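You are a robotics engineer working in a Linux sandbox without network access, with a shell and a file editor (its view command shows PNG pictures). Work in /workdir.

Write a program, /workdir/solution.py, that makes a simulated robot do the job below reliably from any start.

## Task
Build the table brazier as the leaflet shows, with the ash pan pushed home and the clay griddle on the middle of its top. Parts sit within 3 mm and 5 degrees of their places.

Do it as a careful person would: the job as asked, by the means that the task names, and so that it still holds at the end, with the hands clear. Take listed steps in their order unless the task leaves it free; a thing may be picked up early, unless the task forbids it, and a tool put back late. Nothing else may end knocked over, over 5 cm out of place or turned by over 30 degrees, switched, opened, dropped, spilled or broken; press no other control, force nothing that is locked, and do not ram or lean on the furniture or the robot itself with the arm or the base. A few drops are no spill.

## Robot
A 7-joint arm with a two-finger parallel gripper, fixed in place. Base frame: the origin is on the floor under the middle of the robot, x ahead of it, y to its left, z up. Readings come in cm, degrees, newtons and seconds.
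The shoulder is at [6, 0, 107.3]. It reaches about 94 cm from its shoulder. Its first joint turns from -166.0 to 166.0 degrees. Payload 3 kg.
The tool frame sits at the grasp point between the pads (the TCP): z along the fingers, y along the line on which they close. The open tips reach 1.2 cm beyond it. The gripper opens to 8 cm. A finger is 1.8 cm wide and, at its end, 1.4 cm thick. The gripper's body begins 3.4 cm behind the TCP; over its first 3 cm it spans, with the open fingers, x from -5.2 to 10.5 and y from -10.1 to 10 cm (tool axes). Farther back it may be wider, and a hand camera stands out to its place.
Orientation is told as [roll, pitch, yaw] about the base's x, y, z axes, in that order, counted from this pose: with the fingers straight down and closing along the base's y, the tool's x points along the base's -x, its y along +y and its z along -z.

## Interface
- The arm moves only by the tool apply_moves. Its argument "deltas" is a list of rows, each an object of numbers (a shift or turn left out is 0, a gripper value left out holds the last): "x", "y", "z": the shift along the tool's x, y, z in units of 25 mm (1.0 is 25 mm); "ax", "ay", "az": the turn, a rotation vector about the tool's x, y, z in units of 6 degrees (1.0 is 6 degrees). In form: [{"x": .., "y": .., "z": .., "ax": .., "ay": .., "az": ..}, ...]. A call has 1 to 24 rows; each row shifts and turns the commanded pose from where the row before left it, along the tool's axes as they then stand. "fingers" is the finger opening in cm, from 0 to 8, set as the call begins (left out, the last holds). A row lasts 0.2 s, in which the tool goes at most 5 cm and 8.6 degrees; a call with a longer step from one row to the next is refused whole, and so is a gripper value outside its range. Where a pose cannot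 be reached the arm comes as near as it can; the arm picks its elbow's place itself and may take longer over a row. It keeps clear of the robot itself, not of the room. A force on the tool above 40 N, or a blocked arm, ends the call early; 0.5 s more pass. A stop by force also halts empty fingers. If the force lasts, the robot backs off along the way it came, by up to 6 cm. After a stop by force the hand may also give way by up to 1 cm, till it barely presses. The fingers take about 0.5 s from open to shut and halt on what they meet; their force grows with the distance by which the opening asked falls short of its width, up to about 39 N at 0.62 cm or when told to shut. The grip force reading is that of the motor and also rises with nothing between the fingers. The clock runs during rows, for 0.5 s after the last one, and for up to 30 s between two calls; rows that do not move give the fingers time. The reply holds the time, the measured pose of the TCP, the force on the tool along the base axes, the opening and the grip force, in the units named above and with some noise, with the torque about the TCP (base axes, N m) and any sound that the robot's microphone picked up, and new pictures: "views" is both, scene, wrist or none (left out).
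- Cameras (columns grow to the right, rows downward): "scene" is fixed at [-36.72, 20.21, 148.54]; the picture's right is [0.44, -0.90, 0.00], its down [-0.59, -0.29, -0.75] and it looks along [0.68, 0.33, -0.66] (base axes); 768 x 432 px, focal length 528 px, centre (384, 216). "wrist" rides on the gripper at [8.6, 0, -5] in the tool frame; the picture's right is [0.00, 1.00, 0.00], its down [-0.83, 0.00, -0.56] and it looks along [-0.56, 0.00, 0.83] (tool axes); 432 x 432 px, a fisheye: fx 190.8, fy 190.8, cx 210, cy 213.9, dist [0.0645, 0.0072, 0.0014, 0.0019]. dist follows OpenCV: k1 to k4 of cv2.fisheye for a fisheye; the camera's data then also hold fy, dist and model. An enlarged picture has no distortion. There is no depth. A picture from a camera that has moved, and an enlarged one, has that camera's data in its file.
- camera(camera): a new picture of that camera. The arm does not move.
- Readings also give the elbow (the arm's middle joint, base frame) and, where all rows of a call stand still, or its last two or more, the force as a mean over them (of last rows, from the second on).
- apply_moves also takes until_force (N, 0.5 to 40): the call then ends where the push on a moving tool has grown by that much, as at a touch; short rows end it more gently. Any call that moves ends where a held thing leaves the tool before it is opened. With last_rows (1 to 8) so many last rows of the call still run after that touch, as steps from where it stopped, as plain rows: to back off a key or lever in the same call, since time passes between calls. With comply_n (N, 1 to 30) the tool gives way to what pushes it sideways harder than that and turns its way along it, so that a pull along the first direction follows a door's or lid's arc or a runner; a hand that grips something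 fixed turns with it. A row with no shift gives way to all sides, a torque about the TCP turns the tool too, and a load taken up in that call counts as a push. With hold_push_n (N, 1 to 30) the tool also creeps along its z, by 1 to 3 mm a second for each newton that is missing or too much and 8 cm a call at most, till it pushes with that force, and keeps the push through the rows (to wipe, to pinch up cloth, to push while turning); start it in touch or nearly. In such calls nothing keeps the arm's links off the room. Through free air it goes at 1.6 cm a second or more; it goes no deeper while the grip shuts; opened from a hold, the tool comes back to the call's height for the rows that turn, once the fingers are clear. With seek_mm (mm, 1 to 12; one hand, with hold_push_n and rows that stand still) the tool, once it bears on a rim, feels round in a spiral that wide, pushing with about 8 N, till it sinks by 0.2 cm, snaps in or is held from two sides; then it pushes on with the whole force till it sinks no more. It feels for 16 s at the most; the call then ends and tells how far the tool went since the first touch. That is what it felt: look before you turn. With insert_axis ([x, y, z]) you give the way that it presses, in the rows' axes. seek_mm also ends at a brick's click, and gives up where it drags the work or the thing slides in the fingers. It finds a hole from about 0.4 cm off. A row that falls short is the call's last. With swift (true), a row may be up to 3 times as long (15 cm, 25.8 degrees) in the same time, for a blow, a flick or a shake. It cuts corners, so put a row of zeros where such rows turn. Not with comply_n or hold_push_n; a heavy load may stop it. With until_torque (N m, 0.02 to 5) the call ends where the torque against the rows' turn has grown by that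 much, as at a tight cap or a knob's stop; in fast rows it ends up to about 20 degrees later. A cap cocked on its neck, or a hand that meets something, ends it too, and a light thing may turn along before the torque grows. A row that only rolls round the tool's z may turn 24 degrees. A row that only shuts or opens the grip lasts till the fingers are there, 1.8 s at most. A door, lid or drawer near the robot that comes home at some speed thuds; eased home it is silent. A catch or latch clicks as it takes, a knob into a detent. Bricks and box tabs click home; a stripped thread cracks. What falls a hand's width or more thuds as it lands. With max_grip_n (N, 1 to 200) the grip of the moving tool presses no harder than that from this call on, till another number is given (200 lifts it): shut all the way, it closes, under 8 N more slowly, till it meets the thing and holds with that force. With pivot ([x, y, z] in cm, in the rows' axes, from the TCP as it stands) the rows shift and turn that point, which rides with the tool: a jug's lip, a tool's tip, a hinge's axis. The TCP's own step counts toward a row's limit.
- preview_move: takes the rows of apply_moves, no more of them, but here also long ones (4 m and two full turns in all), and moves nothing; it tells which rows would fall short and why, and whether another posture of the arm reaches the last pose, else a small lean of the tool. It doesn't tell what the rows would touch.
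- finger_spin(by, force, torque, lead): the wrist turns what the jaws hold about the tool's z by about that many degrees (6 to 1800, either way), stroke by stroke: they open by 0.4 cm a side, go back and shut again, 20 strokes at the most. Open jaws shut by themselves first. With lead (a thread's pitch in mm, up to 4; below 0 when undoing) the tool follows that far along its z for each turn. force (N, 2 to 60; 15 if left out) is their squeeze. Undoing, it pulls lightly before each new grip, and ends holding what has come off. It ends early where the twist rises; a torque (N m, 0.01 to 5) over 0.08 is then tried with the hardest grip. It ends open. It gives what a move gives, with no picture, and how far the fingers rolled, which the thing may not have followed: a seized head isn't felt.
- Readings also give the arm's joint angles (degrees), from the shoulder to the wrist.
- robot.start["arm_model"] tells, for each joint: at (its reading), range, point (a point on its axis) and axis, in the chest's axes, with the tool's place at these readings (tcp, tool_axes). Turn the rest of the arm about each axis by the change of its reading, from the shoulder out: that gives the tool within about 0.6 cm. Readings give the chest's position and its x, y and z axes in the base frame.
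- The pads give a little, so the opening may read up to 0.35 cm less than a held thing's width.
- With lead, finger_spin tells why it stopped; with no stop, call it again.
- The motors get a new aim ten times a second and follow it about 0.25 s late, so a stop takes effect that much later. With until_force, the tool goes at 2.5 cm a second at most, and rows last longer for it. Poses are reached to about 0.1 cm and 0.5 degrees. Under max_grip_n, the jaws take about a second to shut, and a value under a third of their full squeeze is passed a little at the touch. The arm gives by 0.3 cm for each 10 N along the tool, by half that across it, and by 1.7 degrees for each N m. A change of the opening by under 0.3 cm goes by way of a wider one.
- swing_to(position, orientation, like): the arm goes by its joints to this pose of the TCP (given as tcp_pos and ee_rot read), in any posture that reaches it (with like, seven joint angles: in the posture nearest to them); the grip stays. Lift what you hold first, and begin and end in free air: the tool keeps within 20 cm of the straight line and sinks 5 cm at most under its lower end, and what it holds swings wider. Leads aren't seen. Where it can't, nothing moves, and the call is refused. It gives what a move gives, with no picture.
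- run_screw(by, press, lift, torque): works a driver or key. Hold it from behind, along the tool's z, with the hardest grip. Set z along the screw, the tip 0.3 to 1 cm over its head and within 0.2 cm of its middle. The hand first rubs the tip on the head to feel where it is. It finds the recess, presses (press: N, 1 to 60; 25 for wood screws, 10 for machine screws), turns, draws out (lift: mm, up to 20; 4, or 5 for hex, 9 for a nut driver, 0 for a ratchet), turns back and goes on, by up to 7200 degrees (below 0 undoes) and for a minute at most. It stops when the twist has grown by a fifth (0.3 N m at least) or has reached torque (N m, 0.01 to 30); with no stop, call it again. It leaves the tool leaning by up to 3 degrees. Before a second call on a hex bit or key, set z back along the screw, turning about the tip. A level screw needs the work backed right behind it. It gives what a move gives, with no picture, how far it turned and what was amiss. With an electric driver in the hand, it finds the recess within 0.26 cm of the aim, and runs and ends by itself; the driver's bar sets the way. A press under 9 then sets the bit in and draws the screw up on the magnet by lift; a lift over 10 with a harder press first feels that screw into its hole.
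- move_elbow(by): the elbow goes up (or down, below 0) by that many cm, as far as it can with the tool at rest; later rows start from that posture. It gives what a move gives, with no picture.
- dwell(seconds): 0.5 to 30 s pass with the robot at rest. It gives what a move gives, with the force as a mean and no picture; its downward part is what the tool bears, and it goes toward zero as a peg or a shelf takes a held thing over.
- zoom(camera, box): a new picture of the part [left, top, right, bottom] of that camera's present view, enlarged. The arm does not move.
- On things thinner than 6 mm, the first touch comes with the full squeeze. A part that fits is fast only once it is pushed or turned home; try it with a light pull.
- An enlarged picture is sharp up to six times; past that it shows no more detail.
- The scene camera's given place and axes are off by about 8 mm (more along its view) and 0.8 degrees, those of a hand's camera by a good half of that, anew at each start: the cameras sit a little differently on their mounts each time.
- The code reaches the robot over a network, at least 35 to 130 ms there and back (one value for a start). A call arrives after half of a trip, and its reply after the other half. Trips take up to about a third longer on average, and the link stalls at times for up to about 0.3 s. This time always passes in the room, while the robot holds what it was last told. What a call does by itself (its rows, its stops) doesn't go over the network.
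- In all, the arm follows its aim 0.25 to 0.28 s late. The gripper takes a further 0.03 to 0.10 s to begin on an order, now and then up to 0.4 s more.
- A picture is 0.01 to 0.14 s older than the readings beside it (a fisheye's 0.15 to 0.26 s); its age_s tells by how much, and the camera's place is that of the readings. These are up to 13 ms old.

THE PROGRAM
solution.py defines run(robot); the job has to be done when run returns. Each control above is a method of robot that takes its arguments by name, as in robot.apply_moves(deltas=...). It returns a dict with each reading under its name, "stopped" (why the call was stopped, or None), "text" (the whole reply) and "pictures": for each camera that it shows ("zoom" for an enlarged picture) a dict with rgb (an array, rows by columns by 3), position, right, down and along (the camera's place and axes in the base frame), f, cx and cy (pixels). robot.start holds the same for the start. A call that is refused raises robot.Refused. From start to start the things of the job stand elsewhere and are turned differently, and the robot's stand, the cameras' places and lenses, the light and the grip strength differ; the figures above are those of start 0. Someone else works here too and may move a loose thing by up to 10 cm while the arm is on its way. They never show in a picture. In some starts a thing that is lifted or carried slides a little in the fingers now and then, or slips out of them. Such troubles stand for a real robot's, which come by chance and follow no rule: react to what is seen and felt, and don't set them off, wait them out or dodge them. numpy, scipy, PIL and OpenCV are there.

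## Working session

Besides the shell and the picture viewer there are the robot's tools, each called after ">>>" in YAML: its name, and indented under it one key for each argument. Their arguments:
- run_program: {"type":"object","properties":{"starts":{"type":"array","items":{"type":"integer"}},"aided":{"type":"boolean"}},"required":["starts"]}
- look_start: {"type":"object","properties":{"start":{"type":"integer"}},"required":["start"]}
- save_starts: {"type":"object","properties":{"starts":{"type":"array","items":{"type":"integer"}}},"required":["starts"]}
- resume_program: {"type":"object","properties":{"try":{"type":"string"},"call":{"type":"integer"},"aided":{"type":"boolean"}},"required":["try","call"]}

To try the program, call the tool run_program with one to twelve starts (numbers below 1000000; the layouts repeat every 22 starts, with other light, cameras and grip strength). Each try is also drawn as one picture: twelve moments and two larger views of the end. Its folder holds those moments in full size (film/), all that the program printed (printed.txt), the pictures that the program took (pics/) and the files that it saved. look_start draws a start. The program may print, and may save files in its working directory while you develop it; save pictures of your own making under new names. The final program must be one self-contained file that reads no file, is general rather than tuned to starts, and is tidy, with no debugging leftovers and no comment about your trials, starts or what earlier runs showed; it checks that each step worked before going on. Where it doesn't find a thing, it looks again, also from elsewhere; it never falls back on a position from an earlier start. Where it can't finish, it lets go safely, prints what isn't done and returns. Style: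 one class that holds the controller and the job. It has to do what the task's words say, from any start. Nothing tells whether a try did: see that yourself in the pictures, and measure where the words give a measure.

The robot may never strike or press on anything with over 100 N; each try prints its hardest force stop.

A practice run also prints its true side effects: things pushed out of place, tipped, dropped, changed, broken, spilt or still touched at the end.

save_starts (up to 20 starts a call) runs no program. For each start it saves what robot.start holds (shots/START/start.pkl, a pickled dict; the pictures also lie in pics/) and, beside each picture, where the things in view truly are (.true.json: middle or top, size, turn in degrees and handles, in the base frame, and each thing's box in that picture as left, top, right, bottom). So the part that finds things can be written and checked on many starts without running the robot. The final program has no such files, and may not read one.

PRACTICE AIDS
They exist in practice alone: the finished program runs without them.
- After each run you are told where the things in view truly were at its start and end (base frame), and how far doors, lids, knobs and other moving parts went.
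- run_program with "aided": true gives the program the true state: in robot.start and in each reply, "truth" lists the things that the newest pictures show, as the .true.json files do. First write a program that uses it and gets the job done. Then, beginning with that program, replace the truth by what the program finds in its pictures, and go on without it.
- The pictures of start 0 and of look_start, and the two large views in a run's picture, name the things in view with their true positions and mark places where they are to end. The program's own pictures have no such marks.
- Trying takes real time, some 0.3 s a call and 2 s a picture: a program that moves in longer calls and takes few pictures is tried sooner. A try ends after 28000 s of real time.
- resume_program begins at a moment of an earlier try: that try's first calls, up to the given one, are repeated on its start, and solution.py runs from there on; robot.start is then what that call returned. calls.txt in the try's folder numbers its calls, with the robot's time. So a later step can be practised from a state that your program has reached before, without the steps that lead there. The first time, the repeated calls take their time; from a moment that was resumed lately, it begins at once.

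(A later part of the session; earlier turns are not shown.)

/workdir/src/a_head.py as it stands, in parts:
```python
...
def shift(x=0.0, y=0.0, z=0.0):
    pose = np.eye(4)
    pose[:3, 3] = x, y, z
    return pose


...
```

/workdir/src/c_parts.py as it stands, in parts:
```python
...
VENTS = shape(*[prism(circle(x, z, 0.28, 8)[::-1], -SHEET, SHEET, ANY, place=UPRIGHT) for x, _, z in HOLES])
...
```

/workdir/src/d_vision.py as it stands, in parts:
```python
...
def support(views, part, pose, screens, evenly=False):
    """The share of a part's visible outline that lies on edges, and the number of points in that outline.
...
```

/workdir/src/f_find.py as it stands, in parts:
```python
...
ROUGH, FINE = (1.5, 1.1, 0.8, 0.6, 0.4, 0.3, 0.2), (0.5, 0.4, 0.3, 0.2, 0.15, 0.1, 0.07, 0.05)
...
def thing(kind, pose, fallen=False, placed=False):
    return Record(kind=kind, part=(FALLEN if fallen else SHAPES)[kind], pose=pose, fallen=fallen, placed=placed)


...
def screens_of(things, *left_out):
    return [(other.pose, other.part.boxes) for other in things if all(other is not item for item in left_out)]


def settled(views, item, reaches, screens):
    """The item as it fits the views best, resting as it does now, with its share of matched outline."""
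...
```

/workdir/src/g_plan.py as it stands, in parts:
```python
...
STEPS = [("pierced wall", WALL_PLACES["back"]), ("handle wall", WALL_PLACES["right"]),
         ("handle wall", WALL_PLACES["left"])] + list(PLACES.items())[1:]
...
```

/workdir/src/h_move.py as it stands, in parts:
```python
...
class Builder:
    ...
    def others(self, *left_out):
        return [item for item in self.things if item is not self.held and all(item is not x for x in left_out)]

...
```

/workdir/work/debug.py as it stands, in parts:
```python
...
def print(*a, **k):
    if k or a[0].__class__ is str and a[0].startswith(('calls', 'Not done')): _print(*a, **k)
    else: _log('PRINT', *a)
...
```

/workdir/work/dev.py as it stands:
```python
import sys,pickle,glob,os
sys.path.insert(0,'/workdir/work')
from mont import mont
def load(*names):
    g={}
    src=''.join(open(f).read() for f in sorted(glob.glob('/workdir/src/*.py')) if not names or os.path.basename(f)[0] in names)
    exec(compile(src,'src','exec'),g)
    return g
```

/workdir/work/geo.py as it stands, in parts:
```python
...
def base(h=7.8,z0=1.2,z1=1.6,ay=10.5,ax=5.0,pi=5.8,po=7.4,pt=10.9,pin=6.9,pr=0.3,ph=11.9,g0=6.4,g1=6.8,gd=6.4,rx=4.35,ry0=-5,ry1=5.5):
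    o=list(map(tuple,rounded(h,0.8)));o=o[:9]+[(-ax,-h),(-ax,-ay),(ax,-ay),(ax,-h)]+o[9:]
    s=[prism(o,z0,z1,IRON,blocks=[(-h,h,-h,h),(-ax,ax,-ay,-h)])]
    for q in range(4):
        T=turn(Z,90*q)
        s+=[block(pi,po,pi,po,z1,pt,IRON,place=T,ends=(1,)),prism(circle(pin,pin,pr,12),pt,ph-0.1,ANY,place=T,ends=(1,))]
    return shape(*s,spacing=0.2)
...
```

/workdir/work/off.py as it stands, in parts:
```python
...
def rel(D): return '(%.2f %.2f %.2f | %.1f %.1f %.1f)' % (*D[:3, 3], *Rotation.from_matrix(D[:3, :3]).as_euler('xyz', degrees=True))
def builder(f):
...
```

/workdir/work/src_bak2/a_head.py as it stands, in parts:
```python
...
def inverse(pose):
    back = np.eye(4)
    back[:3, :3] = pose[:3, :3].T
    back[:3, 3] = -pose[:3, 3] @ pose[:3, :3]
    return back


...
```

```bash
cd /workdir; cat src/f_find*; cat work/debug.py; cat work/make.py; cat work/ed.py; cat work/off.py
```

```text
# ---------------------------------------------------------------- finding the parts

ROUGH, FINE = (1.5, 1.1, 0.8, 0.6, 0.4, 0.3, 0.2), (0.5, 0.4, 0.3, 0.2, 0.15, 0.1, 0.07, 0.05)
FLAT, IN_SLOT, PROPPED = (3, 3, 0.01, 0, 0, 20), (3, 2, 0.01, 0.4, 0, 10), (3, 3, 1, 10, 8, 20)
BUILT_IN, ANYHOW = (0.3, 0.3, 0.3, 1.5, 1.5, 3), (2, 2, 2, 15, 15, 15)
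SLOT = np.array([[(-7.5, -0.8, -0.1), (7.5, 0.8, 1.4)]])
NEXT_SLOTS = [shift(x) for x in (0, -1.5, 1.5)]      # the grate looks much the same one slot on
IN_RACK = shift(z=RACK_FLOOR)
HANDLE_ON_TOP = shift(0, 4.35, 2.43) @ turn(X, 105)
SURE = {"base": 0.6, "ash pan": 0.33, "pot frame": 0.5, "griddle": 0.5, "grate": 0.5}
RESTS = {"base": [(np.eye(4), 360)], "ash pan": [(shift(y=-4.65), 360)], "grate": [(np.eye(4), 180)],
         "pot frame": [(np.eye(4), 90)], "griddle": [(np.eye(4), 180)], "draught wall": [(IN_RACK, 180)],
         "handle wall": [(HANDLE_ON_TOP, 360)]}


def thing(kind, pose, fallen=False, placed=False):
    return Record(kind=kind, part=(FALLEN if fallen else SHAPES)[kind], pose=pose, fallen=fallen, placed=placed)


def become(item, other):
    item.part, item.pose, item.placed, item.fallen = other.part, other.pose, other.placed, other.fallen


def middle(item):
    return carry(item.pose, (item.part.boxes.min((0, 1)) + item.part.boxes.max((0, 1))) / 2)


def points_of(item):
    return carry(item.pose, item.part.points)


def lies(item):
    return item.kind.endswith("wall") and slant(item.pose[:3, 2]) > 30


def lies_flat(item):
    return abs(item.pose[2, 1]) > 0.9


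def screens_of(things, *left_out):
    return [(other.pose, other.part.boxes) for other in things if all(other is not item for item in left_out)]


def settled(views, item, reaches, screens):
    """The item as it fits the views best, resting as it does now, with its share of matched outline."""
    result = thing(item.kind, item.pose, item.fallen, item.placed)
    part, freedom, pivot = result.part, FLAT, shift(*middle(item))
    if item.placed or item.fallen:
        freedom = ANYHOW if item.fallen else BUILT_IN
    elif lies(item):
        freedom, pivot = PROPPED, item.pose @ shift(z=WALL_HEIGHT / 2) @ turn(X, -90)
    elif item.kind.endswith("wall"):
        part, freedom, pivot = cornered(part), IN_SLOT, item.pose
        screens = screens + [(item.pose, SLOT)]
    result.pose, _ = fit(views, part, item.pose, freedom, reaches, screens, pivot)
    share, result.count = support(views, result.part, result.pose, screens)
    tint = tinted(views, result.part, result.pose, screens)
    if item.kind == "pierced wall" and (item.fallen or item.placed):      # it mirrors what is round it
        share, tint = 0.7 * share + 0.3 * support(views, VENTS, result.pose, screens)[0], tint + 0.25
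    result.score = share * result.count / (result.count + 15) * ramp(tint, 0, 0.7)
    return result


def convincing(item):
    """The score above which a fit is believed."""
    if item.placed:
        return 0.33
    return 0.58 if item.fallen and item.kind == "pierced wall" else SURE.get(item.kind, 0.42)


def rocked(views, item, screens):
    """The fit of a fallen item, tipped this way and that about its edges till it gets no better."""
    size = np.ptp(item.part.boxes, axis=(0, 1))
    sides = np.eye(3)[np.argsort(size)[1:]]
    while item.fallen and item.score < 0.75:
        centre = carry(inverse(item.pose), middle(item))
        edges = [(shift(*centre + end * size * across), along) for along, across in (sides, sides[::-1]) for end in (0.5, -0.5)]
        guesses = [item.pose @ edge @ turn(along, angle) @ inverse(edge) for edge, along in edges for angle in (10, -10, 22, -22)]
        best = max((settled(views, thing(item.kind, guess, True), ROUGH[2:] + FINE[4:6], screens) for guess in guesses),
                   key=lambda fitted: fitted.score)
        if best.score < item.score + 0.02:
            break
        item = best
    return item


def in_fingers(views, item, pads, screens):
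    """The pose of a held item, which may have turned about the pads or slid between them."""
    edge_on = item.grip.width < 0.5
    part = cornered(item.part) if edge_on else item.part
    down = unit(pads[:3, :3] @ (pads[2, :3] * (-1, 0, -1)))
    near, far = ([view for view in views if view.name == name] for name in ("wrist", "scene"))
    clues = [(near, part, True), (far, item.part, not edge_on)] + [(far, VENTS, False)] * (item.kind == "pierced wall")

    def attempt(guess, reaches, seen=views):
        pose, _ = fit(seen, part, guess, item.grip.play, reaches, screens, pads)
        away, turned = np.linalg.norm(carry(pose @ inverse(item.pose), pads[:3, 3]) - pads[:3, 3]), gap(pose, item.pose)[1]
        shares, counts = np.transpose([support(group, marks, pose, screens, evenly) for group, marks, evenly in clues])
        change = away / 8 + turned / 50
        doubt = min(change, 0.08) + change / 6 + edge_on * np.clip(turned - 1, 0, 2) / 25
        return np.average(shares, weights=np.minimum(counts, 60) + 1) - doubt / (1 + edge_on * (counts[1] > 60)), pose

    tried = [attempt(item.pose, reaches) for reaches in (FINE, FINE[3:], FINE[5:])]
    if max(score for score, _ in tried) < 0.78:
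        moves = list(product((0,), (0,), (0, 3, -3, 6, -6, 10, -10, 15, -15, 22, -22, 30, -30)))
        moves += product((0.7, 1.4, 2.1, 2.8), (0,), (0, 7, -7, 16, -16))
        facing = far if edge_on and support(far, item.part, item.pose, screens)[1] > 60 else []
        if facing:
            moves += product((0, 1.2), (1, -1), (0, 8, -8, 18, -18))
        guesses = [shift(*slid * down + side * np.cross(down, pads[:3, 1])) @ pads @ turn(Y, angle) @ inverse(pads) @ item.pose
                   for slid, side, angle in moves]
        rough = [attempt(guess, (0.8, 0.6, 0.4, 0.3, 0.15, 0.08), facing or views) for guess in guesses]
        rough.sort(key=lambda fitted: -fitted[0])
        tried += [attempt(pose, reaches) for _, pose in rough[:3] for reaches in (FINE, FINE[4:])]
    return max(tried, key=lambda fitted: fitted[0])[1]


def true_up(view, base, screens):
    """Corrects the place of a view's camera by the base, whose pose is known. Tells whether that went well."""
    start, best = view.camera, (0, view.camera)
    for pitch, yaw in sorted(product(np.arange(-2, 2.1, 0.5), repeat=2), key=np.linalg.norm):
        view.camera = start @ turn(X, pitch) @ turn(Y, yaw)
        view.camera = view.camera @ fit([view], base.part, base.pose, np.zeros(6), ROUGH[1:] + FINE[4:], screens,
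                                        lens_freedom=(0.5, 0.5, 1, 1, 1, 0.7))[1]
        share, count = support([view], base.part, base.pose, screens)
        if count > 60 and share > best[0]:
            best = share, view.camera
        if best[0] > 0.78:
            break
    share, view.camera = best
    return share > 0.5


def twins(item):
    """Poses in which a part looks nearly as it does in this one."""
    if item.kind == "griddle":
        moves = [turn(Z, angle) for angle in range(0, 180, 12)]
    elif item.kind == "base":
        moves = QUARTERS
    elif item.kind == "grate":
        moves = [quarter @ slot for quarter in QUARTERS[:2] for slot in NEXT_SLOTS]
    elif item.kind.endswith("wall") and item.fallen:
        moves = [shift(z=WALL_HEIGHT / 2) @ turn(axis, 180) @ shift(z=-WALL_HEIGHT / 2) for axis in (0 * X, X, Y, Z)]
    elif item.kind == "handle wall" and lies(item):
        about = shift(*middle(item))
        return [about @ quarter @ inverse(about) @ item.pose for quarter in QUARTERS]
    elif item.kind == "handle wall":
        moves = QUARTERS[::2]
    elif item.kind == "ash pan":
        moves = [np.eye(4), shift(y=12) @ turn(Z, 180)]
    else:
        moves = QUARTERS[:1]
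    return [item.pose @ move for move in moves]


def nearest(views, point, count):
    """The views that show a point best."""
    def remoteness(view):
        local = carry(inverse(view.camera), point)
        return np.linalg.norm(local) + 100 * (not in_picture(view, local, project(view, local), 25) or local[1] > 0.3 * local[2])
    return sorted(views, key=remoteness)[:count]


def overlaps(item, others):
    """Does the item take up room that another thing has?"""
    blocks = blocks_at(item.pose, item.part.boxes)
    return any(np.linalg.norm(middle(other) - middle(item)) < 1.5
               or clearance(blocks, blocks_at(other.pose, other.part.boxes)) < -0.7
               for other in others if "rack" not in (item.kind, other.kind))


def best_of(views, kind, guesses, others, fallen=False):
    """The best of the fits that begin at these guesses, or None."""
    screens = screens_of(others)

    def ranked(poses, reaches):
        items = [thing(kind, pose, fallen) for pose in poses]
        items = [settled(nearest(views, middle(item), 4), item, reaches, screens) for item in items]
        return sorted((item for item in items if fallen and item.score > 0.72 or not overlaps(item, others)),
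                      key=lambda item: -item.score)

    first = ranked(guesses, ROUGH)[:4 if fallen else 2]
    if first and first[0].score < 0.7:
        first += [rocked(nearest(views, middle(item), 4), item, screens) for item in first if fallen]
    second = ranked([pose for item in first for pose in twins(item)], ROUGH[1:] + FINE[4:6])
    return second[0] if second else None


def table_edge(views, base, screens):
    """The table, found by its front edge, which runs along before the base."""
    part = SHAPES["table"]
    poses = [fit(views, part, base.pose @ turn(Z, yaw) @ shift(y=y), (0, 2, 0, 0, 0, 5), ROUGH + FINE[4:], screens)[0]
             for y in np.arange(-29, -10, 2.5) for yaw in (0, -7, 7)]
    return thing("table", max(poses, key=lambda pose: np.prod(support(views, part, pose, screens))))


def search(views, kind, centre, radius, others):
    """The likeliest part of this kind round a point on the table, or None."""
    wide = [view for view in views if view.dist is not None]
    screens = screens_of([other for other in others if other.kind != "rack"])
    guesses = [pose for rest, period in RESTS.get(kind, ())
               for pose in likely_poses(wide, SHAPES[kind], rest, np.arange(0, period, 10), centre, radius, screens)]
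    racked = [other for other in others if other.kind.endswith("wall") and not lies(other) and not other.placed]
    for wall in racked[:1]:
        level = shift(*wall.pose[:3, 3]) @ turn(Z, heading(wall.pose[:3, 0]))
        for half in QUARTERS[::2]:
            if kind == "rack":
                guesses += [level @ half @ shift(0, -slot, -RACK_FLOOR) for slot in RACK_SLOTS]
            elif kind.endswith("wall"):
                guesses += [level @ shift(y=y) @ half for y in np.arange(-12, 12.1, 1.2) if abs(y) > 2]
    if kind.endswith("wall"):
        guesses += [rack.pose @ shift(0, slot, RACK_FLOOR) @ half for rack in others if rack.kind == "rack"
                    for slot in RACK_SLOTS for half in QUARTERS[::2]]
    if kind == "base":
        guesses += [pose @ turn(Z, angle) for pose in guesses[:3] for angle in range(10, 90, 10)]
    return best_of(views, kind, guesses, others)


def leaning_poses(others):
    """Poses in which a wall stands in the rack or leans on one that does."""
    poses = [rack.pose @ shift(0, slot, RACK_FLOOR) for rack in others if rack.kind == "rack" for slot in RACK_SLOTS]
    for wall in (other for other in others if other.kind.endswith("wall") and not lies(other)):
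        for half, foot, away in product(QUARTERS[::2], (0, RACK_TOP - RACK_FLOOR), np.arange(1.5, 8.6, 1)):
            angle = max(np.arctan2(away, WALL_HEIGHT - foot), np.arcsin(away / WALL_HEIGHT))
            poses.append(wall.pose @ half @ shift(0, away + 2 * SHEET, foot) @ turn(X, np.degrees(angle)))
    return poses


def vented_poses(view, count=3):
    """Poses of the pierced wall that go with the likeliest double rows of spots in a view."""
    grey = view.rgb.mean(-1)
    ring = np.array([np.roll(grey, step, (0, 1)) for step in np.round(circle(0, 0, 3.7, 12)).astype(int)])
    contrast = np.abs(cv2.GaussianBlur(grey, (0, 0), 0.7) - np.median(ring, 0)) - 1.5 * ring.std(0)
    spots = np.argwhere((contrast == cv2.dilate(contrast, np.ones((5, 5)))) & (contrast > 4))[:, ::-1]
    spots = spots[np.linalg.norm(spots - (view.cx, view.cy), axis=1) < 1.05 * view.f]
    if len(spots) < 8:
        return []
    lens = np.array([(view.f, 0, view.cx), (0, view.f, view.cy), (0, 0, 1)])
    rays = cv2.fisheye.undistortPoints(spots[None].astype(float), lens, np.array(view.dist))[0]
    tree = KDTree(rays)
    near = tree.query(rays, 7)[1]
    origin, along, up = np.array([(rays[n[0]], rays[a] - rays[n[0]], rays[b] - rays[n[0]])
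                                  for n in near for a in n[1:] for b in n[1:] if a != b]).transpose(1, 0, 2)[:, :, None]
    columns, rows = np.tile(np.arange(-3, 4), 2)[:, None], np.repeat((0, 1), 7)[:, None]
    misses, partners = tree.query(origin + columns * along + rows * up)
    hits = ramp(misses / np.minimum(*np.linalg.norm([along, up], axis=3)), 0.5, 0.1)
    hits *= np.abs(np.sum(unit(along) * unit(up), 2)) < 0.85
    poses = []
    for n in np.argsort(-hits.sum(1))[:count]:
        if hits[n].sum() > 7:
            _, turns, shifts, _ = cv2.solvePnPGeneric(HOLES[hits[n] > 0], rays[partners[n, hits[n] > 0]], np.eye(3), None,
                                                      flags=cv2.SOLVEPNP_IPPE)
            poses += [view.camera @ nudge(np.r_[offset[:, 0], angles[:, 0]]) for angles, offset in zip(turns, shifts)]
    return [pose @ flip for pose in poses if np.isfinite(pose).all() for flip in (np.eye(4), shift(z=12.5) @ turn(X, 180))]


def search_fallen(views, kind, centre, radius, others):
    """The likeliest part of this kind round a point, however it lies there, or None."""
    part = FALLEN[kind]
    tint = GREY if part.tints[0] == METAL else part.tints[0]
    kin = {BLUE: (BLUE,), RED: (RED, CLAY), CLAY: (RED, CLAY)}.get(tint, (ANY, IRON, METAL, PAPER))
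    alike = [(other.pose, other.part.boxes[np.isin(other.part.box_owners, other.part.owners[np.isin(other.part.tints, kin)])])
             for other in others if other.kind != "rack"]
    wide = [view for view in views if view.dist is not None]
    guesses = tumbled_poses(wide, part, UPRIGHT if kind.endswith("wall") else np.eye(4), tint, centre, radius,
                            screens_of(others), alike)
    if kind.endswith("wall"):
        guesses += leaning_poses(others)
    if kind == "pierced wall":
        guesses += [pose for view in wide for pose in vented_poses(view) if -3 < pose[2, 3] - centre[2] < 25]
    return best_of(views, kind, guesses, others, fallen=True)


# ================================================================ development only
import pickle, time, traceback, os, warnings; warnings.simplefilter("ignore", UserWarning)
_LOG = open('log.txt', 'w'); _N = [0]; _CALLS = [0]; _B = [None]
def _log(*a): print(*a, file=_LOG, flush=True)
def _rel(P, ref=None):
    if ref is None: ref = _B[0].base.pose if _B[0].base else np.eye(4)
    D = inverse(ref) @ P
    return '(%.2f %.2f %.2f | %.1f %.1f %.1f)' % (*D[:3, 3], *Rotation.from_matrix(D[:3, :3]).as_euler('xyz', degrees=True))
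def _overlay(v, things):
    im = np.clip(v.rgb[..., ::-1], 0, 255).astype(np.uint8).copy()
    im = cv2.resize(im, None, fx=1.5, fy=1.5, interpolation=cv2.INTER_CUBIC)
    for o in things:
        m = match(v, v.camera, o.part, o.pose, screens_of(things, o), 0.1)
        if m is None: continue
        hit = (m.clear > 0.12) & (np.abs(m.offsets) < np.maximum(1.1, 0.06 * m.scale))
        for p, h in zip(m.pixels, hit): cv2.circle(im, tuple(np.round(((p + .5) * 1.5 - .5) * 8).astype(int)), 8, (0, 255, 0) if h else (255, 0, 255), -1, cv2.LINE_AA, 3)
    return im
def _save(label, views, things):
    ims = [_overlay(v, things) for v in views[-6:]]
    if not ims: return
    h = max(i.shape[0] for i in ims)
    _N[0] += 1; name = 'd%03d_%s' % (_N[0], label.replace(' ', '_'))
    cv2.imwrite(name + '.jpg', np.hstack([np.pad(i, ((0, h - i.shape[0]), (0, 0), (0, 0))) for i in ims]))
    pickle.dump(([dict(vars(v), rgb=np.round(v.rgb).astype(np.uint8)) for v in views], _state(_B[0])), open(name + '.pkl', 'wb'))
    return name
def _state(b):
    return dict(lenses=b.lenses, bias=b.bias, things=[{k: (vars(v) if isinstance(v, Record) else v) for k, v in vars(t).items() if k != 'part'} for t in b.things],
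                held=[t is b.held for t in b.things], dropped=[t is b.dropped for t in b.things], rest={k: v for k, v in vars(b).items() if k not in ('robot', 'reply', 'arm', 'bias', 'lenses', 'things', 'base', 'held', 'dropped', 'scene', 'calibrate', 'survey', 'table', '_truth') and not callable(v)}, table=b.table.pose)
class _Robot:
    def __init__(s, r): s.r = r; s.start = r.start; s.Refused = r.Refused
    def __getattr__(s, n):
        def f(**k):
            r = getattr(s.r, n)(**k); _CALLS[0] += 1
            if n not in ('zoom', 'camera', 'preview_move'):
                T = shift(*r['tcp_pos']); T[:3, :3] = Rotation.from_euler('xyz', r['ee_rot'], degrees=True).as_matrix()
                _log('   #%d t%.1f %s%s %s' % (_CALLS[0], r['t'], n[:5], len(k.get('deltas', '')), {a: (round(v, 2) if isinstance(v, float) else v) for a, v in k.items() if a != 'deltas'}), _rel(T), 'F', r.get('mean force', r['ft_force']), 'T', r['wrist_torque'], 'w', r['grip_width'], r['grasp_force'],
                     'q', np.round(r['joint angles']).astype(int).tolist() if len(k.get('deltas', '')) > 6 else '', r['stopped'] or '',
                     ' '.join(l for l in r['text'].split('\n') if any(w in l for w in ('reach', 'sound', 'heard', 'thud', 'click', 'short'))))
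            if r.get('truth'): _B[0]._truth = r['truth']
            return r
        return f
def _truth_of(kind):
    return [(t['centre'], t['yaw'], t['tilt']) for t in getattr(_B[0], '_truth', []) if kind in t['name']]
def _err(it):
    T = _truth_of(it.kind)
    if not T: return ''
    c, yaw, tilt = min(T, key=lambda t: np.linalg.norm(middle(it) - t[0]))
    return 'err %s tilt %.0f/%d' % ((middle(it) - c).round(1), slant(it.pose[:3, 2]), tilt)
def _wrap(name, before=None, after=None):
    f = getattr(Builder, name, None)
    if f is None: return
    def g(self, *a, **k):
        ctx = before(self, *a, **k) if before else None
        try: r = f(self, *a, **k)
        except RuntimeError as e:
            if not getattr(e, 'told', 0): _log('RAISE in', name, e); e.told = 1
            raise
        if after: after(self, ctx, r, *a, **k)
        return r
    setattr(Builder, name, g)
_VIEWS = [[]]
_wrap('look', after=lambda s, c, r, *a, **k: _VIEWS.__setitem__(0, r))
_wrap('calibrate', after=lambda s, c, r: _log('CAL', _rel(s.base.pose, np.eye(4)), 'lens', _rel(s.lenses['wrist'], np.eye(4)), 'table', _rel(s.table.pose)))
_wrap('spot', after=lambda s, c, r, views, *a: _log('SPOT', _save('spot', [v for v in views if v.dist is not None], s.things), 'missing', s.missing(), *['\n     %s %.2f %s' % (t.kind, getattr(t, 'score', 0), _rel(t.pose)) for t in s.things]))
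_wrap('remeasure', before=lambda s, it, v, *a, **k: it.pose, after=lambda s, c, r, it, v, *a, **k: _log('REMEASURE', it.kind, r, _rel(it.pose), 'change', _rel(it.pose, c), _err(it), _save('re_' + it.kind, v, s.things)))
def _sight(s, c, r, *a, **k):
    it = s.held
    _log('SIGHT', it.kind, 'base', _rel(s.base.pose, c[1]), 'item', _rel(it.pose), 'from grip', _rel(it.in_hand @ it.grip.carried, np.eye(4)), ['%.2f/%d' % support([v], it.part, it.pose, screens_of(s.things, it), True) for v in r], _err(it), _save('sight_' + it.kind, r, s.things))
_wrap('sight', before=lambda s, *a, **k: (s.held.in_hand, s.base.pose), after=_sight)
_wrap('follow_base', before=lambda s, *a: s.base.pose, after=lambda s, c, r, v: _log('   BASE', _rel(s.base.pose, c), '%.2f/%d' % support(v, s.base.part, s.base.pose, screens_of(s.things, s.base))))
_wrap('slide', before=lambda s, it, press, off, *a: _log('SLIDE', it.kind, _rel(press.pose @ DOWN), (off @ s.base.pose[:3, :3]).round(1), 'shove' * (press.way is not None)))
_ALL = [[]]
_wrap('look_round', after=lambda s, c, r, *a, **k: _ALL[0].extend(r))
def _again(s):
    _log('AGAIN call', _CALLS[0]); pickle.dump(_state(s), open('state%d.pkl' % _CALLS[0], 'wb')); _ALL[0] = []; return s.dropped
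_wrap('find_again', before=_again, after=lambda s, c, r: _log('FOUND', *['%s %.2f %s fallen %s placed %s %s' % (t.kind, t.score, _rel(t.pose), t.fallen, t.placed, _err(t)) for t in s.things[-1:] if t.kind == c.kind and hasattr(t, 'score')], _save('again', _ALL[0], s.things)))
_wrap('glide', after=lambda s, c, r, *a, **k: _log('      @', _rel(s.held.pose)) if s.held else None)
_wrap('sweep', after=lambda s, c, r, *a: _log('SWEEP', r, _rel(s.held.pose)))
_wrap('route', after=lambda s, c, r, *a: _log('   route %.1f %d' % (r[0], len(r[1]))) if r[0] < -0.2 else None)
_wrap('take', before=lambda s, it, grip, *a: _log('TAKE', it.kind, _rel(grip.carried @ DOWN, np.eye(4)), 'open', grip.opening, 'scoop %.0f short %.1f' % (gap(grip.pose, grip.carried)[1], grip.short)))
def _install(s, work, *a, **k):
    if a: _log('INSTALL', a[0], 'call', _CALLS[0], 'cpu %.0f' % time.process_time()); pickle.dump(_state(s), open('state%d.pkl' % _CALLS[0], 'wb'))
_wrap('persist', before=_install)
Builder.install = lambda s, *a: s.persist(s.work_on, *a)
def _round(s, *a, **k):
    _log('ROUND call', _CALLS[0]); pickle.dump(_state(s), open('state%d.pkl' % _CALLS[0], 'wb'))
_wrap('choose', before=_round)
for _n in ('push_home', 'put_down', 'travel', 'enter', 'sink', 'let_go', 'locate', 'advance'): _wrap(_n)
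_print = print
def print(*a, **k):
    if k or a[0].__class__ is str and a[0].startswith(('calls', 'Not done')): _print(*a, **k)
    else: _log('PRINT', *a)
def run(robot):
    b = _B[0] = Builder(_Robot(robot)); t0 = time.time()
    try:
        if RESUME:
            import base64
            st = pickle.loads(base64.b64decode(RESUME[1])); _CALLS[0] = RESUME[0] + 1
            b.lenses, b.bias = st['lenses'], st['bias']; vars(b).update(st['rest']); b.arm = Record(**st['arm'])
            b.things = [Record(part=(FALLEN if t.get('fallen') else SHAPES)[t['kind']], **{k: (Record(**v) if isinstance(v, dict) else v) for k, v in t.items()}) for t in st['things']]
            for t in b.things: t.fallen = getattr(t, 'fallen', False)
            b.dropped = next((t for t, d in zip(b.things, st.get('dropped', [hasattr(t, 'origin') for t in b.things])) if d), None)
            b.base = b.things[0]; b.table.pose = st.get('table', b.base.pose @ shift(y=-18.9))
            for t in b.things: t.pose[:3, :3] = Rotation.from_matrix(t.pose[:3, :3]).as_matrix()
            if 'done' not in st['rest']:
                n = sum(t.placed for t in b.things); b.things = [t for t in b.things if not t.placed]; b.done = [k for k, _ in STEPS[:n]]
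            for k, p in STEPS[:len(b.done)]: b.base.part = joined(b.base.part, SHAPES[k], p)
            b.calibrate = lambda *a: []
            b.robot.start = dict(b.robot.start, pictures=robot.camera(camera='scene')['pictures'])
        EXPERIMENT(b)
    except Exception:
        traceback.print_exc(file=_LOG); _print(traceback.format_exc()[-100:])
    print('calls', _CALLS[0], 't', b.reply['t'], 'real %.0f cpu %.0f' % (time.time() - t0, time.process_time()))
def EXPERIMENT(b):
    if RESUME: all(b.install(*step) for step in STEPS[len(b.done):])
    else: b.build()
RESUME = None
import sys,glob,pickle,base64
src=''.join(open(f).read() for f in sorted(glob.glob('/workdir/src/*.py')))
a=sys.argv[1:]
if 'final' not in a:
    src+=open('/workdir/work/debug.py').read()
    for x in a:
        if x.endswith('.py'): src+=open(x).read()
        if ':' in x:
            run,call=x.split(':')
            st=pickle.load(open(f'/workdir/runs/{run}/state{call}.pkl','rb'))
            from dev import load
            st['arm']=vars(load('a','e')['arm_from'](pickle.load(open('/workdir/shots/0/start.pkl','rb'))))
            src=src.replace('self.arm = arm_from(robot.start)','self.arm = None')
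            src+=f'RESUME=({call},{base64.b64encode(pickle.dumps(st))!r})\n'
open('/workdir/solution.py','w').write(src)
compile(src,'s','exec');print(len(src.split('\n')),'lines')
import glob
def path(f): return f if '/' in f else glob.glob('/workdir/src/'+f+'*')[0]
def sub(f,a,b,n=1):
    f=path(f); s=open(f).read(); assert s.count(a)>=1,(f,a); assert n!=1 or s.count(a)==1,('many',f,a); open(f,'w').write(s.replace(a,b))
def cut(f,a,b,new):
    f=path(f); s=open(f).read(); i=s.index(a); j=s.index(b,i+1) if b else len(s); open(f,'w').write(s[:i]+new+s[j:])
import sys,glob,pickle,time,re,numpy as np
from dev import load
M=load(); globals().update({k:v for k,v in M.items() if not k.startswith('__')})
START=pickle.load(open('/workdir/shots/0/start.pkl','rb'))
def rel(D): return '(%.2f %.2f %.2f | %.1f %.1f %.1f)' % (*D[:3, 3], *Rotation.from_matrix(D[:3, :3]).as_euler('xyz', degrees=True))
def builder(f):
    d=pickle.load(open(glob.glob(f)[0],'rb')); views,st=d if isinstance(d,tuple) else ([],d)
    views=[Record(**dict(v,rgb=v['rgb'].astype(np.float32))) for v in views]
    b=Builder(Record(start=START)); vars(b).update(st['rest']); b.lenses=st['lenses']; b.bias=np.eye(4)
    b.things=[Record(part=(FALLEN if t.get('fallen') else SHAPES)[t['kind']], **{k:(Record(**v) if isinstance(v,dict) else v) for k,v in t.items()}) for t in st['things']]
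    for t in b.things: t.fallen=getattr(t,'fallen',False)
    b.base=b.things[0]; b.table.pose=st.get('table',b.base.pose@shift(y=-18.9)); b.held=next((t for t,h in zip(b.things,st['held']) if h),None)
    for k,p in STEPS[:len(b.done)]: b.base.part=joined(b.base.part,SHAPES[k],p)
    if views: put(b,views[0].hand[0],5.15)
    return b,views
def put(b,T,w=8):
    b.reply={'tcp_pos':T[:3,3],'ee_rot':Rotation.from_matrix((T@DOWN)[:3,:3]).as_euler('xyz',degrees=True),'grip_width':w,'joint angles':np.degrees(postures(b.arm,T)[0][0])}
```

```bash
cd /workdir; cp -r src work/src_bak11; ls runs/063_start526 | head -50; cat work/lg.sh; grep -n -v '^      @' runs/063_start526/log.txt | sed -n '/TAKE/,$p' | cut -c1-230 | head -70
```

```text
calls.txt
d001_spot.jpg
d001_spot.pkl
d002_re_pierced_wall.jpg
d002_re_pierced_wall.pkl
d003_re_handle_wall.jpg
d003_re_handle_wall.pkl
d004_re_pierced_wall.jpg
d004_re_pierced_wall.pkl
d005_sight_pierced_wall.jpg
d005_sight_pierced_wall.pkl
d006_re_pot_frame.jpg
d006_re_pot_frame.pkl
d007_re_handle_wall.jpg
d007_re_handle_wall.pkl
d008_re_handle_wall.jpg
d008_re_handle_wall.pkl
d009_again.jpg
d009_again.pkl
d010_re_pierced_wall.jpg
d010_re_pierced_wall.pkl
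d011_re_pierced_wall.jpg
d011_re_pierced_wall.pkl
d012_re_pierced_wall.jpg
d012_re_pierced_wall.pkl
d013_re_draught_wall.jpg
d013_re_draught_wall.pkl
d014_re_handle_wall.jpg
d014_re_handle_wall.pkl
d015_re_rack.jpg
d015_re_rack.pkl
d016_again.jpg
d016_again.pkl
d017_spot.jpg
d017_spot.pkl
d018_spot.jpg
d018_spot.pkl
d019_spot.jpg
d019_spot.pkl
d020_spot.jpg
d020_spot.pkl
d021_spot.jpg
d021_spot.pkl
d022_spot.jpg
d022_spot.pkl
d023_spot.jpg
d023_spot.pkl
d024_spot.jpg
d024_spot.pkl
d025_spot.jpg
#!/bin/bash
# usage: lg.sh runprefix [from-regex] [lines] [width]; calls are joined with the held pose
cd /workdir/runs/$1*; python3 - "$2" "${3:-80}" "${4:-200}" <<'P'
import sys,re
L=[]
for l in open('log.txt').read().split('\n'):
    if re.match(r'  File|    [a-z~^]| {6,}[~^]',l) or "'views'" in l: continue
    l=re.sub(r'insert_axis.: \[.*?\]','',l); l=re.sub(r'; the commanded pose.*?one| T \[.*?\]| q +(?=$| )| q \[.*?\]|: the force on the tool changed by as.*|apply|\{\}|\'','',l).replace('until_force','uf').replace('the force on the tool changed by as much as asked','F').replace('stopped in row','STOP')
    if l.startswith('      @') and L: L[-1]=re.sub(r'\(.*?\)','@'+l[8:],L[-1],count=1)
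    else: L.append(re.sub(' +',' ',l))
k=next((i for i,l in enumerate(L) if re.search(sys.argv[1],l)),0)
print('\n'.join(l[:int(sys.argv[3])] for l in L[k:k+int(sys.argv[2])]))
P
36:TAKE pierced wall (-0.00 0.00 8.45 | 0.0 -0.0 0.0) open 1.3 scoop 0 short 0.0
37:   #24 t64.3 apply7 {'fingers': 1.3} (21.55 -7.53 15.35 | 0.2 0.2 -175.4) F [0.9, 0.2, 0.0] T [0.01, -0.01, 0.02] w 1.26 0.1 q [26, 9, 6, 137, -2, 34, -106]  
38:   #25 t65.1 apply1 {'views': 'wrist'} (21.53 -7.52 15.36 | 0.1 0.1 -175.6) F [-0.23, -0.01, -0.13] T [0.03, -0.01, 0.0] w 1.26 0.0 q   
39:REMEASURE pierced wall True (21.61 -7.42 0.81 | 0.1 -0.0 -175.5) change (-0.02 0.03 0.01 | 0.1 0.0 -0.0)  d004_re_pierced_wall
40:   #27 t67.4 apply3 {'until_force': 6} (21.60 -7.38 11.64 | -0.2 -0.2 -175.6) F [-0.3, -0.7, -0.1] T [0.0, 0.01, -0.01] w 1.26 0.0 q   
41:   #28 t69.1 apply6 {'until_force': 5} (21.50 -7.41 9.36 | -0.2 -0.2 -175.6) F [0.4, 0.6, -0.3] T [-0.03, 0.05, -0.03] w 1.26 0.0 q   
42:   #29 t70.7 apply4 {'fingers': 0.0} (21.48 -7.40 9.34 | -0.1 -0.2 -175.6) F [-0.3, -0.05, 0.13] T [-0.01, 0.02, -0.03] w 0.19 44.4 q   
43:   #30 t72.5 apply6 {'until_force': 15} (21.53 -7.41 12.22 | -0.2 -0.2 -175.6) F [0.0, 0.4, -2.5] T [0.04, 0.03, -0.03] w 0.19 44.3 q   
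45:   #31 t73.6 apply3 {} (21.52 -7.38 12.28 | -0.2 -0.2 -175.6) F [0.14, -0.16, -2.09] T [-0.02, -0.06, 0.01] w 0.19 44.1 q   
46:   #32 t77.8 apply17 {} (-0.08 6.68 20.68 | 0.1 -0.3 179.9) F [0.5, -0.6, -1.9] T [0.02, 0.05, 0.01] w 0.19 43.4 q [45, 24, 11, 106, -5, 51, -77]  
47:   #33 t78.6 apply1 {'views': 'wrist'} (-0.08 6.68 20.70 | 0.1 -0.4 179.9) F [0.02, 0.23, -2.34] T [0.01, 0.02, -0.01] w 0.19 43.4 q   
48:   BASE (0.02 0.06 0.00 | 0.0 -0.0 -0.1) 0.91/954
49:SIGHT pierced wall base (0.02 0.06 0.00 | 0.0 -0.0 -0.1) item (0.01 6.65 12.22 | 0.1 -0.3 -180.0) from grip (0.14 -0.01 0.04 | 0.0 -0.0 0.1) ['0.95/194', '0.86/194', '0.65/132']  d005_sight_pierced_wall
50:   #36 t80.3 apply3 {'until_force': 6} (-0.20 6.59 19.73 | 0.0 -0.4 -180.0) F [0.5, 0.9, -2.0] T [-0.02, 0.03, 0.0] w 0.19 43.7 q   
52:   #37 t81.0 apply1 {'until_force': 6} (-0.13 6.52 19.80 | 0.1 -0.4 -180.0) F [0.6, 0.2, -1.3] T [0.0, -0.01, 0.0] w 0.19 44.1 q   
54:   #38 t84.4 apply14 {'until_force': 3} (-0.10 6.49 18.60 | 0.1 -0.4 -180.0) F [1.3, -0.3, -2.2] T [0.02, 0.03, 0.0] w 0.19 44.5 q [44, 25, 11, 107, -6, 49, -77]  
56:   #39 t86.2 apply6 {'until_force': 4} (-0.06 6.45 17.81 | 0.0 -0.5 -180.0) F [-0.5, 1.7, -1.3] T [0.13, -0.01, -0.01] w 0.19 44.2 q   
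58:   #40 t88.9 apply18 {'until_force': 6} (-0.10 6.47 14.04 | 0.1 -0.4 -180.0) F [0.0, -0.4, -0.3] T [0.01, -0.01, -0.01] w 0.0 34.0 q [45, 29, 11, 108, -7, 44, -76] stopped in row 11: the held thing left the tool; the commanded 
59:RAISE in glide the pierced wall slipped out of the fingers
60:PRINT the pierced wall slipped out of the fingers
61:   #41 t91.0 apply5 {'until_force': 10, 'fingers': 1.5} (-0.09 6.46 18.05 | 0.1 -0.4 -180.0) F [-0.2, 0.2, -0.2] T [0.02, -0.02, 0.0] w 1.5 0.0 q   
62:AGAIN call 41
63:   #42 t94.9 apply12 {} (-0.67 10.51 23.26 | 0.1 19.9 99.6) F [0.0, -0.8, -0.5] T [0.02, 0.01, 0.0] w 1.5 0.1 q [55, 43, -1, 66, 0, 90, 0]  
64:   #43 t96.5 apply1 {'views': 'wrist'} (-0.66 10.52 23.26 | 0.1 19.9 99.6) F [0.2, -0.04, 0.26] T [-0.02, -0.03, 0.05] w 1.5 0.0 q   
65:   #44 t99.4 apply11 {} (-3.44 4.55 23.17 | -0.2 -5.0 29.5) F [-0.3, -0.4, -0.9] T [0.06, -0.04, 0.02] w 1.5 0.0 q [72, 19, -14, 109, 0, 51, 75]  
66:   #45 t100.1 apply1 {'views': 'wrist'} (-3.46 4.58 23.19 | -0.2 -5.0 29.7) F [-0.12, 0.07, -0.08] T [0.0, 0.03, 0.0] w 1.5 0.2 q   
67:   #46 t104.7 apply19 {} (3.86 5.72 23.28 | 0.2 -5.1 169.4) F [0.3, -0.6, 0.7] T [0.01, -0.02, 0.0] w 1.5 0.1 q [45, 18, 5, 109, 4, 51, -77]  
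68:   #47 t105.4 apply1 {'views': 'wrist'} (3.87 5.73 23.28 | 0.2 -5.1 169.2) F [0.03, -0.13, 0.03] T [0.0, 0.0, 0.02] w 1.5 0.0 q   
69:   BASE (0.03 -0.05 -0.03 | 0.0 -0.0 0.0) 0.87/1473
70:REMEASURE pot frame True (-21.76 11.70 0.01 | 0.0 0.0 90.1) change (0.03 0.00 -0.00 | 0.0 0.0 -0.0)  d006_re_pot_frame
71:REMEASURE handle wall True (20.89 10.36 0.96 | 80.6 0.8 10.5) change (0.04 -0.06 -0.16 | 0.7 -0.4 -0.9)  d007_re_handle_wall
72:REMEASURE handle wall True (-4.26 18.93 2.34 | 104.5 -0.5 3.1) change (0.03 -0.08 0.00 | -0.3 0.2 0.3)  d008_re_handle_wall
73:FOUND pierced wall 0.72 (22.06 -12.63 9.08 | -145.1 1.7 -179.2) fallen True placed False  d009_again
74:ROUND call 47
75:   #48 t127.8 apply24 {} (24.37 -15.25 18.31 | 0.9 9.8 -11.9) F [-0.3, 0.3, -0.5] T [-0.01, 0.0, 0.03] w 1.5 0.0 q [35, -5, -11, 149, 15, 37, 69]  
76:   #49 t128.6 apply1 {} (24.63 -15.82 18.13 | 0.4 10.1 -15.4) F [-0.4, 0.2, -0.4] T [-0.05, 0.0, -0.03] w 1.5 0.1 q   
77:   #50 t129.3 apply1 {'views': 'wrist'} (24.63 -15.82 18.13 | 0.4 10.1 -15.3) F [0.01, 0.09, 0.03] T [-0.02, 0.02, 0.0] w 1.5 0.2 q   
78:   #52 t133.6 apply17 {} (22.32 -16.19 18.47 | -0.1 -4.8 104.2) F [0.6, 0.2, 0.7] T [-0.02, 0.0, 0.02] w 1.5 0.1 q [47, -9, -19, 155, -1, 30, -30]  
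79:   #53 t134.3 apply1 {'views': 'wrist'} (22.32 -16.19 18.46 | -0.1 -4.8 104.0) F [0.17, -0.22, 0.26] T [-0.04, 0.01, -0.02] w 1.5 0.1 q   
80:REMEASURE pierced wall False (22.06 -12.63 9.08 | -145.1 1.7 -179.2) change (0.00 0.00 0.00 | 0.0 0.0 -0.0)  d010_re_pierced_wall
81:   #55 t144.4 apply9 {} (26.29 -16.42 17.80 | 0.1 -20.2 164.2) F [-0.5, 0.5, 0.0] T [0.01, 0.0, 0.0] w 1.5 0.0 q [51, -3, -33, 147, 27, 43, -122]  
82:   #56 t145.1 apply1 {'views': 'wrist'} (26.27 -16.41 17.81 | 0.1 -20.0 164.2) F [0.27, 0.01, -0.01] T [-0.02, -0.02, 0.01] w 1.5 0.0 q   
83:REMEASURE pierced wall False (22.06 -12.63 9.08 | -145.1 1.7 -179.2) change (0.00 0.00 0.00 | 0.0 0.0 -0.0)  d011_re_pierced_wall
84:   #58 t156.3 apply21 {} (17.93 -16.32 17.84 | -0.1 -19.8 14.2) F [-1.4, -0.2, 0.1] T [0.03, 0.0, -0.02] w 1.5 0.1 q [40, -9, -3, 157, -39, 31, 101]  
85:   #59 t157.1 apply1 {'views': 'wrist'} (17.91 -16.33 17.84 | -0.2 -19.7 14.3) F [-0.18, 0.23, 0.36] T [-0.01, -0.01, 0.01] w 1.5 0.0 q   
86:REMEASURE pierced wall False (22.06 -12.63 9.08 | -145.1 1.7 -179.2) change (0.00 0.00 0.00 | 0.0 0.0 -0.0)  d012_re_pierced_wall
87:RAISE in locate the pierced wall is not where it was
88:PRINT the pierced wall is not where it was
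89:   #61 t168.6 apply6 {'until_force': 10, 'fingers': 3.0} (17.85 -16.25 21.73 | -0.2 -19.7 14.4) F [0.5, -0.1, -0.2] T [0.03, 0.01, 0.0] w 3.0 0.1 q   
90:AGAIN call 61
91:   #62 t171.5 apply11 {} (23.25 -11.23 23.20 | -0.2 19.8 74.3) F [0.2, -0.4, 0.3] T [0.0, 0.01, 0.03] w 3.0 0.0 q [43, 5, -14, 125, 1, 70, -1]  
92:   #63 t172.2 apply1 {'views': 'wrist'} (23.26 -11.24 23.22 | -0.3 19.8 74.1) F [-0.14, 0.01, -0.02] T [0.0, -0.04, 0.0] w 3.0 0.0 q   
93:   #64 t175.1 apply11 {} (18.18 -15.53 23.30 | -0.1 -4.9 4.2) F [0.0, 0.1, 0.3] T [-0.01, 0.02, 0.0] w 3.0 0.0 q [44, -15, -9, 151, -10, 43, 84]  
94:   #65 t175.9 apply1 {'views': 'wrist'} (18.17 -15.54 23.28 | -0.2 -4.8 4.4) F [0.17, 0.04, 0.28] T [0.0, 0.02, -0.01] w 3.0 0.1 q   
95:   #66 t180.4 apply19 {} (25.42 -17.61 23.36 | -0.1 -5.1 144.5) F [-1.0, 0.2, -0.4] T [0.03, -0.03, -0.02] w 3.0 0.1 q [62, -20, -41, 151, -11, 43, -68]  
96:   #67 t181.1 apply1 {'views': 'wrist'} (25.42 -17.60 23.37 | -0.1 -5.1 144.3) F [-0.08, -0.01, 0.01] T [-0.01, 0.03, 0.02] w 3.0 0.0 q   
97:   BASE (0.01 -0.09 -0.01 | 0.0 0.0 0.1) 0.64/1069
98:   #68 t198.9 apply8 {} (24.80 -14.35 29.28 | -0.1 5.1 -165.9) F [0.0, 0.0, 0.5] T [0.0, 0.0, 0.0] w 3.0 0.1 q [68, -22, -39, 143, -22, 54, -105]  
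99:   #69 t199.6 apply1 {'views': 'wrist'} (24.81 -14.37 29.26 | -0.1 5.1 -166.1) F [-0.05, 0.13, 0.29] T [0.02, 0.02, -0.03] w 3.0 0.1 q   
100:   #70 t202.9 apply13 {} (21.88 -14.48 33.44 | 0.1 15.1 104.2) F [-0.6, -0.7, 0.6] T [0.04, -0.01, 0.01] w 3.0 0.1 q [58, -13, -23, 129, -11, 77, -20]  
101:   #71 t203.7 apply1 {'views': 'wrist'} (21.88 -14.47 33.44 | 0.1 15.1 104.4) F [-0.06, 0.0, -0.14] T [0.03, 0.01, -0.03] w 3.0 0.1 q   
102:   BASE (0.05 0.01 -0.01 | -0.0 0.0 -0.1) 0.67/1918
103:REMEASURE draught wall True (21.88 -10.63 0.84 | -0.3 -0.0 -175.0) change (-0.05 0.04 -0.00 | -0.3 -0.0 -0.5)  d013_re_draught_wall
104:REMEASURE handle wall True (20.84 10.50 0.78 | 79.9 0.1 10.8) change (0.02 -0.18 -0.09 | -0.7 0.1 0.7)  d014_re_handle_wall
105:REMEASURE rack True (21.34 -4.59 0.04 | -0.0 0.0 4.8) change (0.02 -0.04 -0.00 | 0.0 -0.0 0.1)  d015_re_rack
106:FOUND d016_again
107:ROUND call 71
108:   #72 t232.8 apply10 {} (19.90 1.81 22.72 | -0.0 10.0 35.4) F [-0.4, 0.6, -0.4] T [0.01, 0.0, 0.02] w 3.0 0.0 q [57, 19, -25, 110, 17, 61, 33]  
109:   #73 t233.6 apply1 {'views': 'wrist'} (19.88 1.80 22.71 | -0.0 10.0 35.5) F [-0.04, 0.12, 0.03] T [0.01, -0.01, 0.0] w 3.0 0.1 q   
110:   #74 t235.6 apply6 {} (29.43 0.52 24.97 | 0.1 -5.1 71.7) F [-0.7, -0.8, 0.3] T [0.04, -0.01, 0.0] w 3.0 0.1 q   
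```

```bash
cd /workdir; cat work/b1.py | head -30; cat > work/q1.py <<'E'
from off import *
b,views=builder('/workdir/runs/063_start526/d009_again.pkl')
it=b.things[-1]; others=b.others(it)
print(it.kind,it.score,it.count)
pose=b.base.pose@STEPS[0][1]
for z in (0,1,2,3):
    f=settled(views,thing('pierced wall',shift(z=z)@pose,placed=True),ROUGH[1:]+FINE[3:],screens_of(others))
    print(z,f.score,f.count,rel(inverse(b.base.pose)@f.pose))
sc=screens_of(others)
print(support(views,it.part,it.pose,sc),support(views,VENTS,it.pose,sc),[support([v],it.part,it.pose,sc) for v in views])
E
cd work; python3 q1.py
```

```text
from off import *
import json,os
def views_of(run,names):
    out=[];w=None
    for n in names:
        j=json.load(open(f'/workdir/runs/{run}/pics/{n}.json')); rgb=cv2.imread(f'/workdir/runs/{run}/pics/{n}.png')[...,::-1]
        seat=shift(*j['position']); seat[:3,:3]=Rotation.from_matrix(np.c_[j['right'],j['down'],j['along']]).as_matrix()
        out.append(Record(rgb=cv2.GaussianBlur(rgb.astype(np.float32),(0,0),0.7),name='wrist',seat=seat,f=j['f'],cx=j['cx'],cy=j['cy'],dist=j.get('dist'),cone=np.cos(np.radians(61)),camera=seat.copy(),hand=(seat@inverse(CAMERA_MOUNT),np.delete(hand_boxes(8),[3,4],0))))
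    return out
def overlay(v,things):
    im=np.clip(v.rgb[...,::-1],0,255).astype(np.uint8).copy(); im=cv2.resize(im,None,fx=1.5,fy=1.5,interpolation=cv2.INTER_CUBIC)
    for o in things:
        m=match(v,v.camera,o.part,o.pose,[],0.1)
        hit=(m.clear>0.12)&(np.abs(m.offsets)<np.maximum(1.1,0.06*m.scale))
        for p,h in zip(m.pixels,hit): cv2.circle(im,tuple(np.round(((p+.5)*1.5-.5)*8).astype(int)),8,(0,255,0) if h else (255,0,255),-1,cv2.LINE_AA,3)
    return im
def cal(run,show=False):
    names=[os.path.basename(f)[:-4] for f in sorted(glob.glob(f'/workdir/runs/{run}/pics/*.png'))][2:11]
    V=views_of(run,names); tool=V[0].hand[0]
    base=search(V[:1],'base',np.r_[tool[:2,3],74],28,[]); s0=base.score; p0=base.pose
    base.pose,lens=fit(V[1:],base.part,base.pose,(2,2,2,0,0,10),ROUGH+FINE,[],lens_freedom=(0.5,0.5,0.5,1,1,1))
    for v in V: v.camera=v.seat@lens
    print(run,'%.2f'%s0,rel(base.pose),'%.2f'%support(V[1:],base.part,base.pose,[])[0],['%.2f'%support([v],base.part,base.pose,[])[0] for v in V[1:]],'tint %.2f'%tinted(V[1:],base.part,base.pose,[]),flush=True)
    if show: cv2.imwrite('m1.png',np.hstack([cv2.resize(overlay(v,[base]),(600,600)) for v in V[2:7:2]]))
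    return V,base
if __name__=='__main__':
    for r in sys.argv[1:]:
        for d in sorted(glob.glob('/workdir/runs/'+r+'*')): cal(d.split('/')[-1],'516' in d)
pierced wall 0.7171275646743978 221
0 0.6393736144255072 454 (-0.01 6.56 1.70 | 0.1 0.1 0.0)
1 0.5913493377483444 497 (0.10 6.51 2.13 | 0.3 -0.3 0.2)
2 0.4805008473902217 528 (-0.06 6.39 3.74 | 0.7 0.0 -0.1)
3 0.4300264038021475 555 (-0.05 6.31 4.75 | 1.0 0.2 -0.3)
(0.755656108597285, 221) (0.783625730994152, 171) [(0.46835443037974683, 79), (0.9154929577464789, 142), (0.0, 0)]
```

View /workdir/runs/063_start526/d009_again.jpg

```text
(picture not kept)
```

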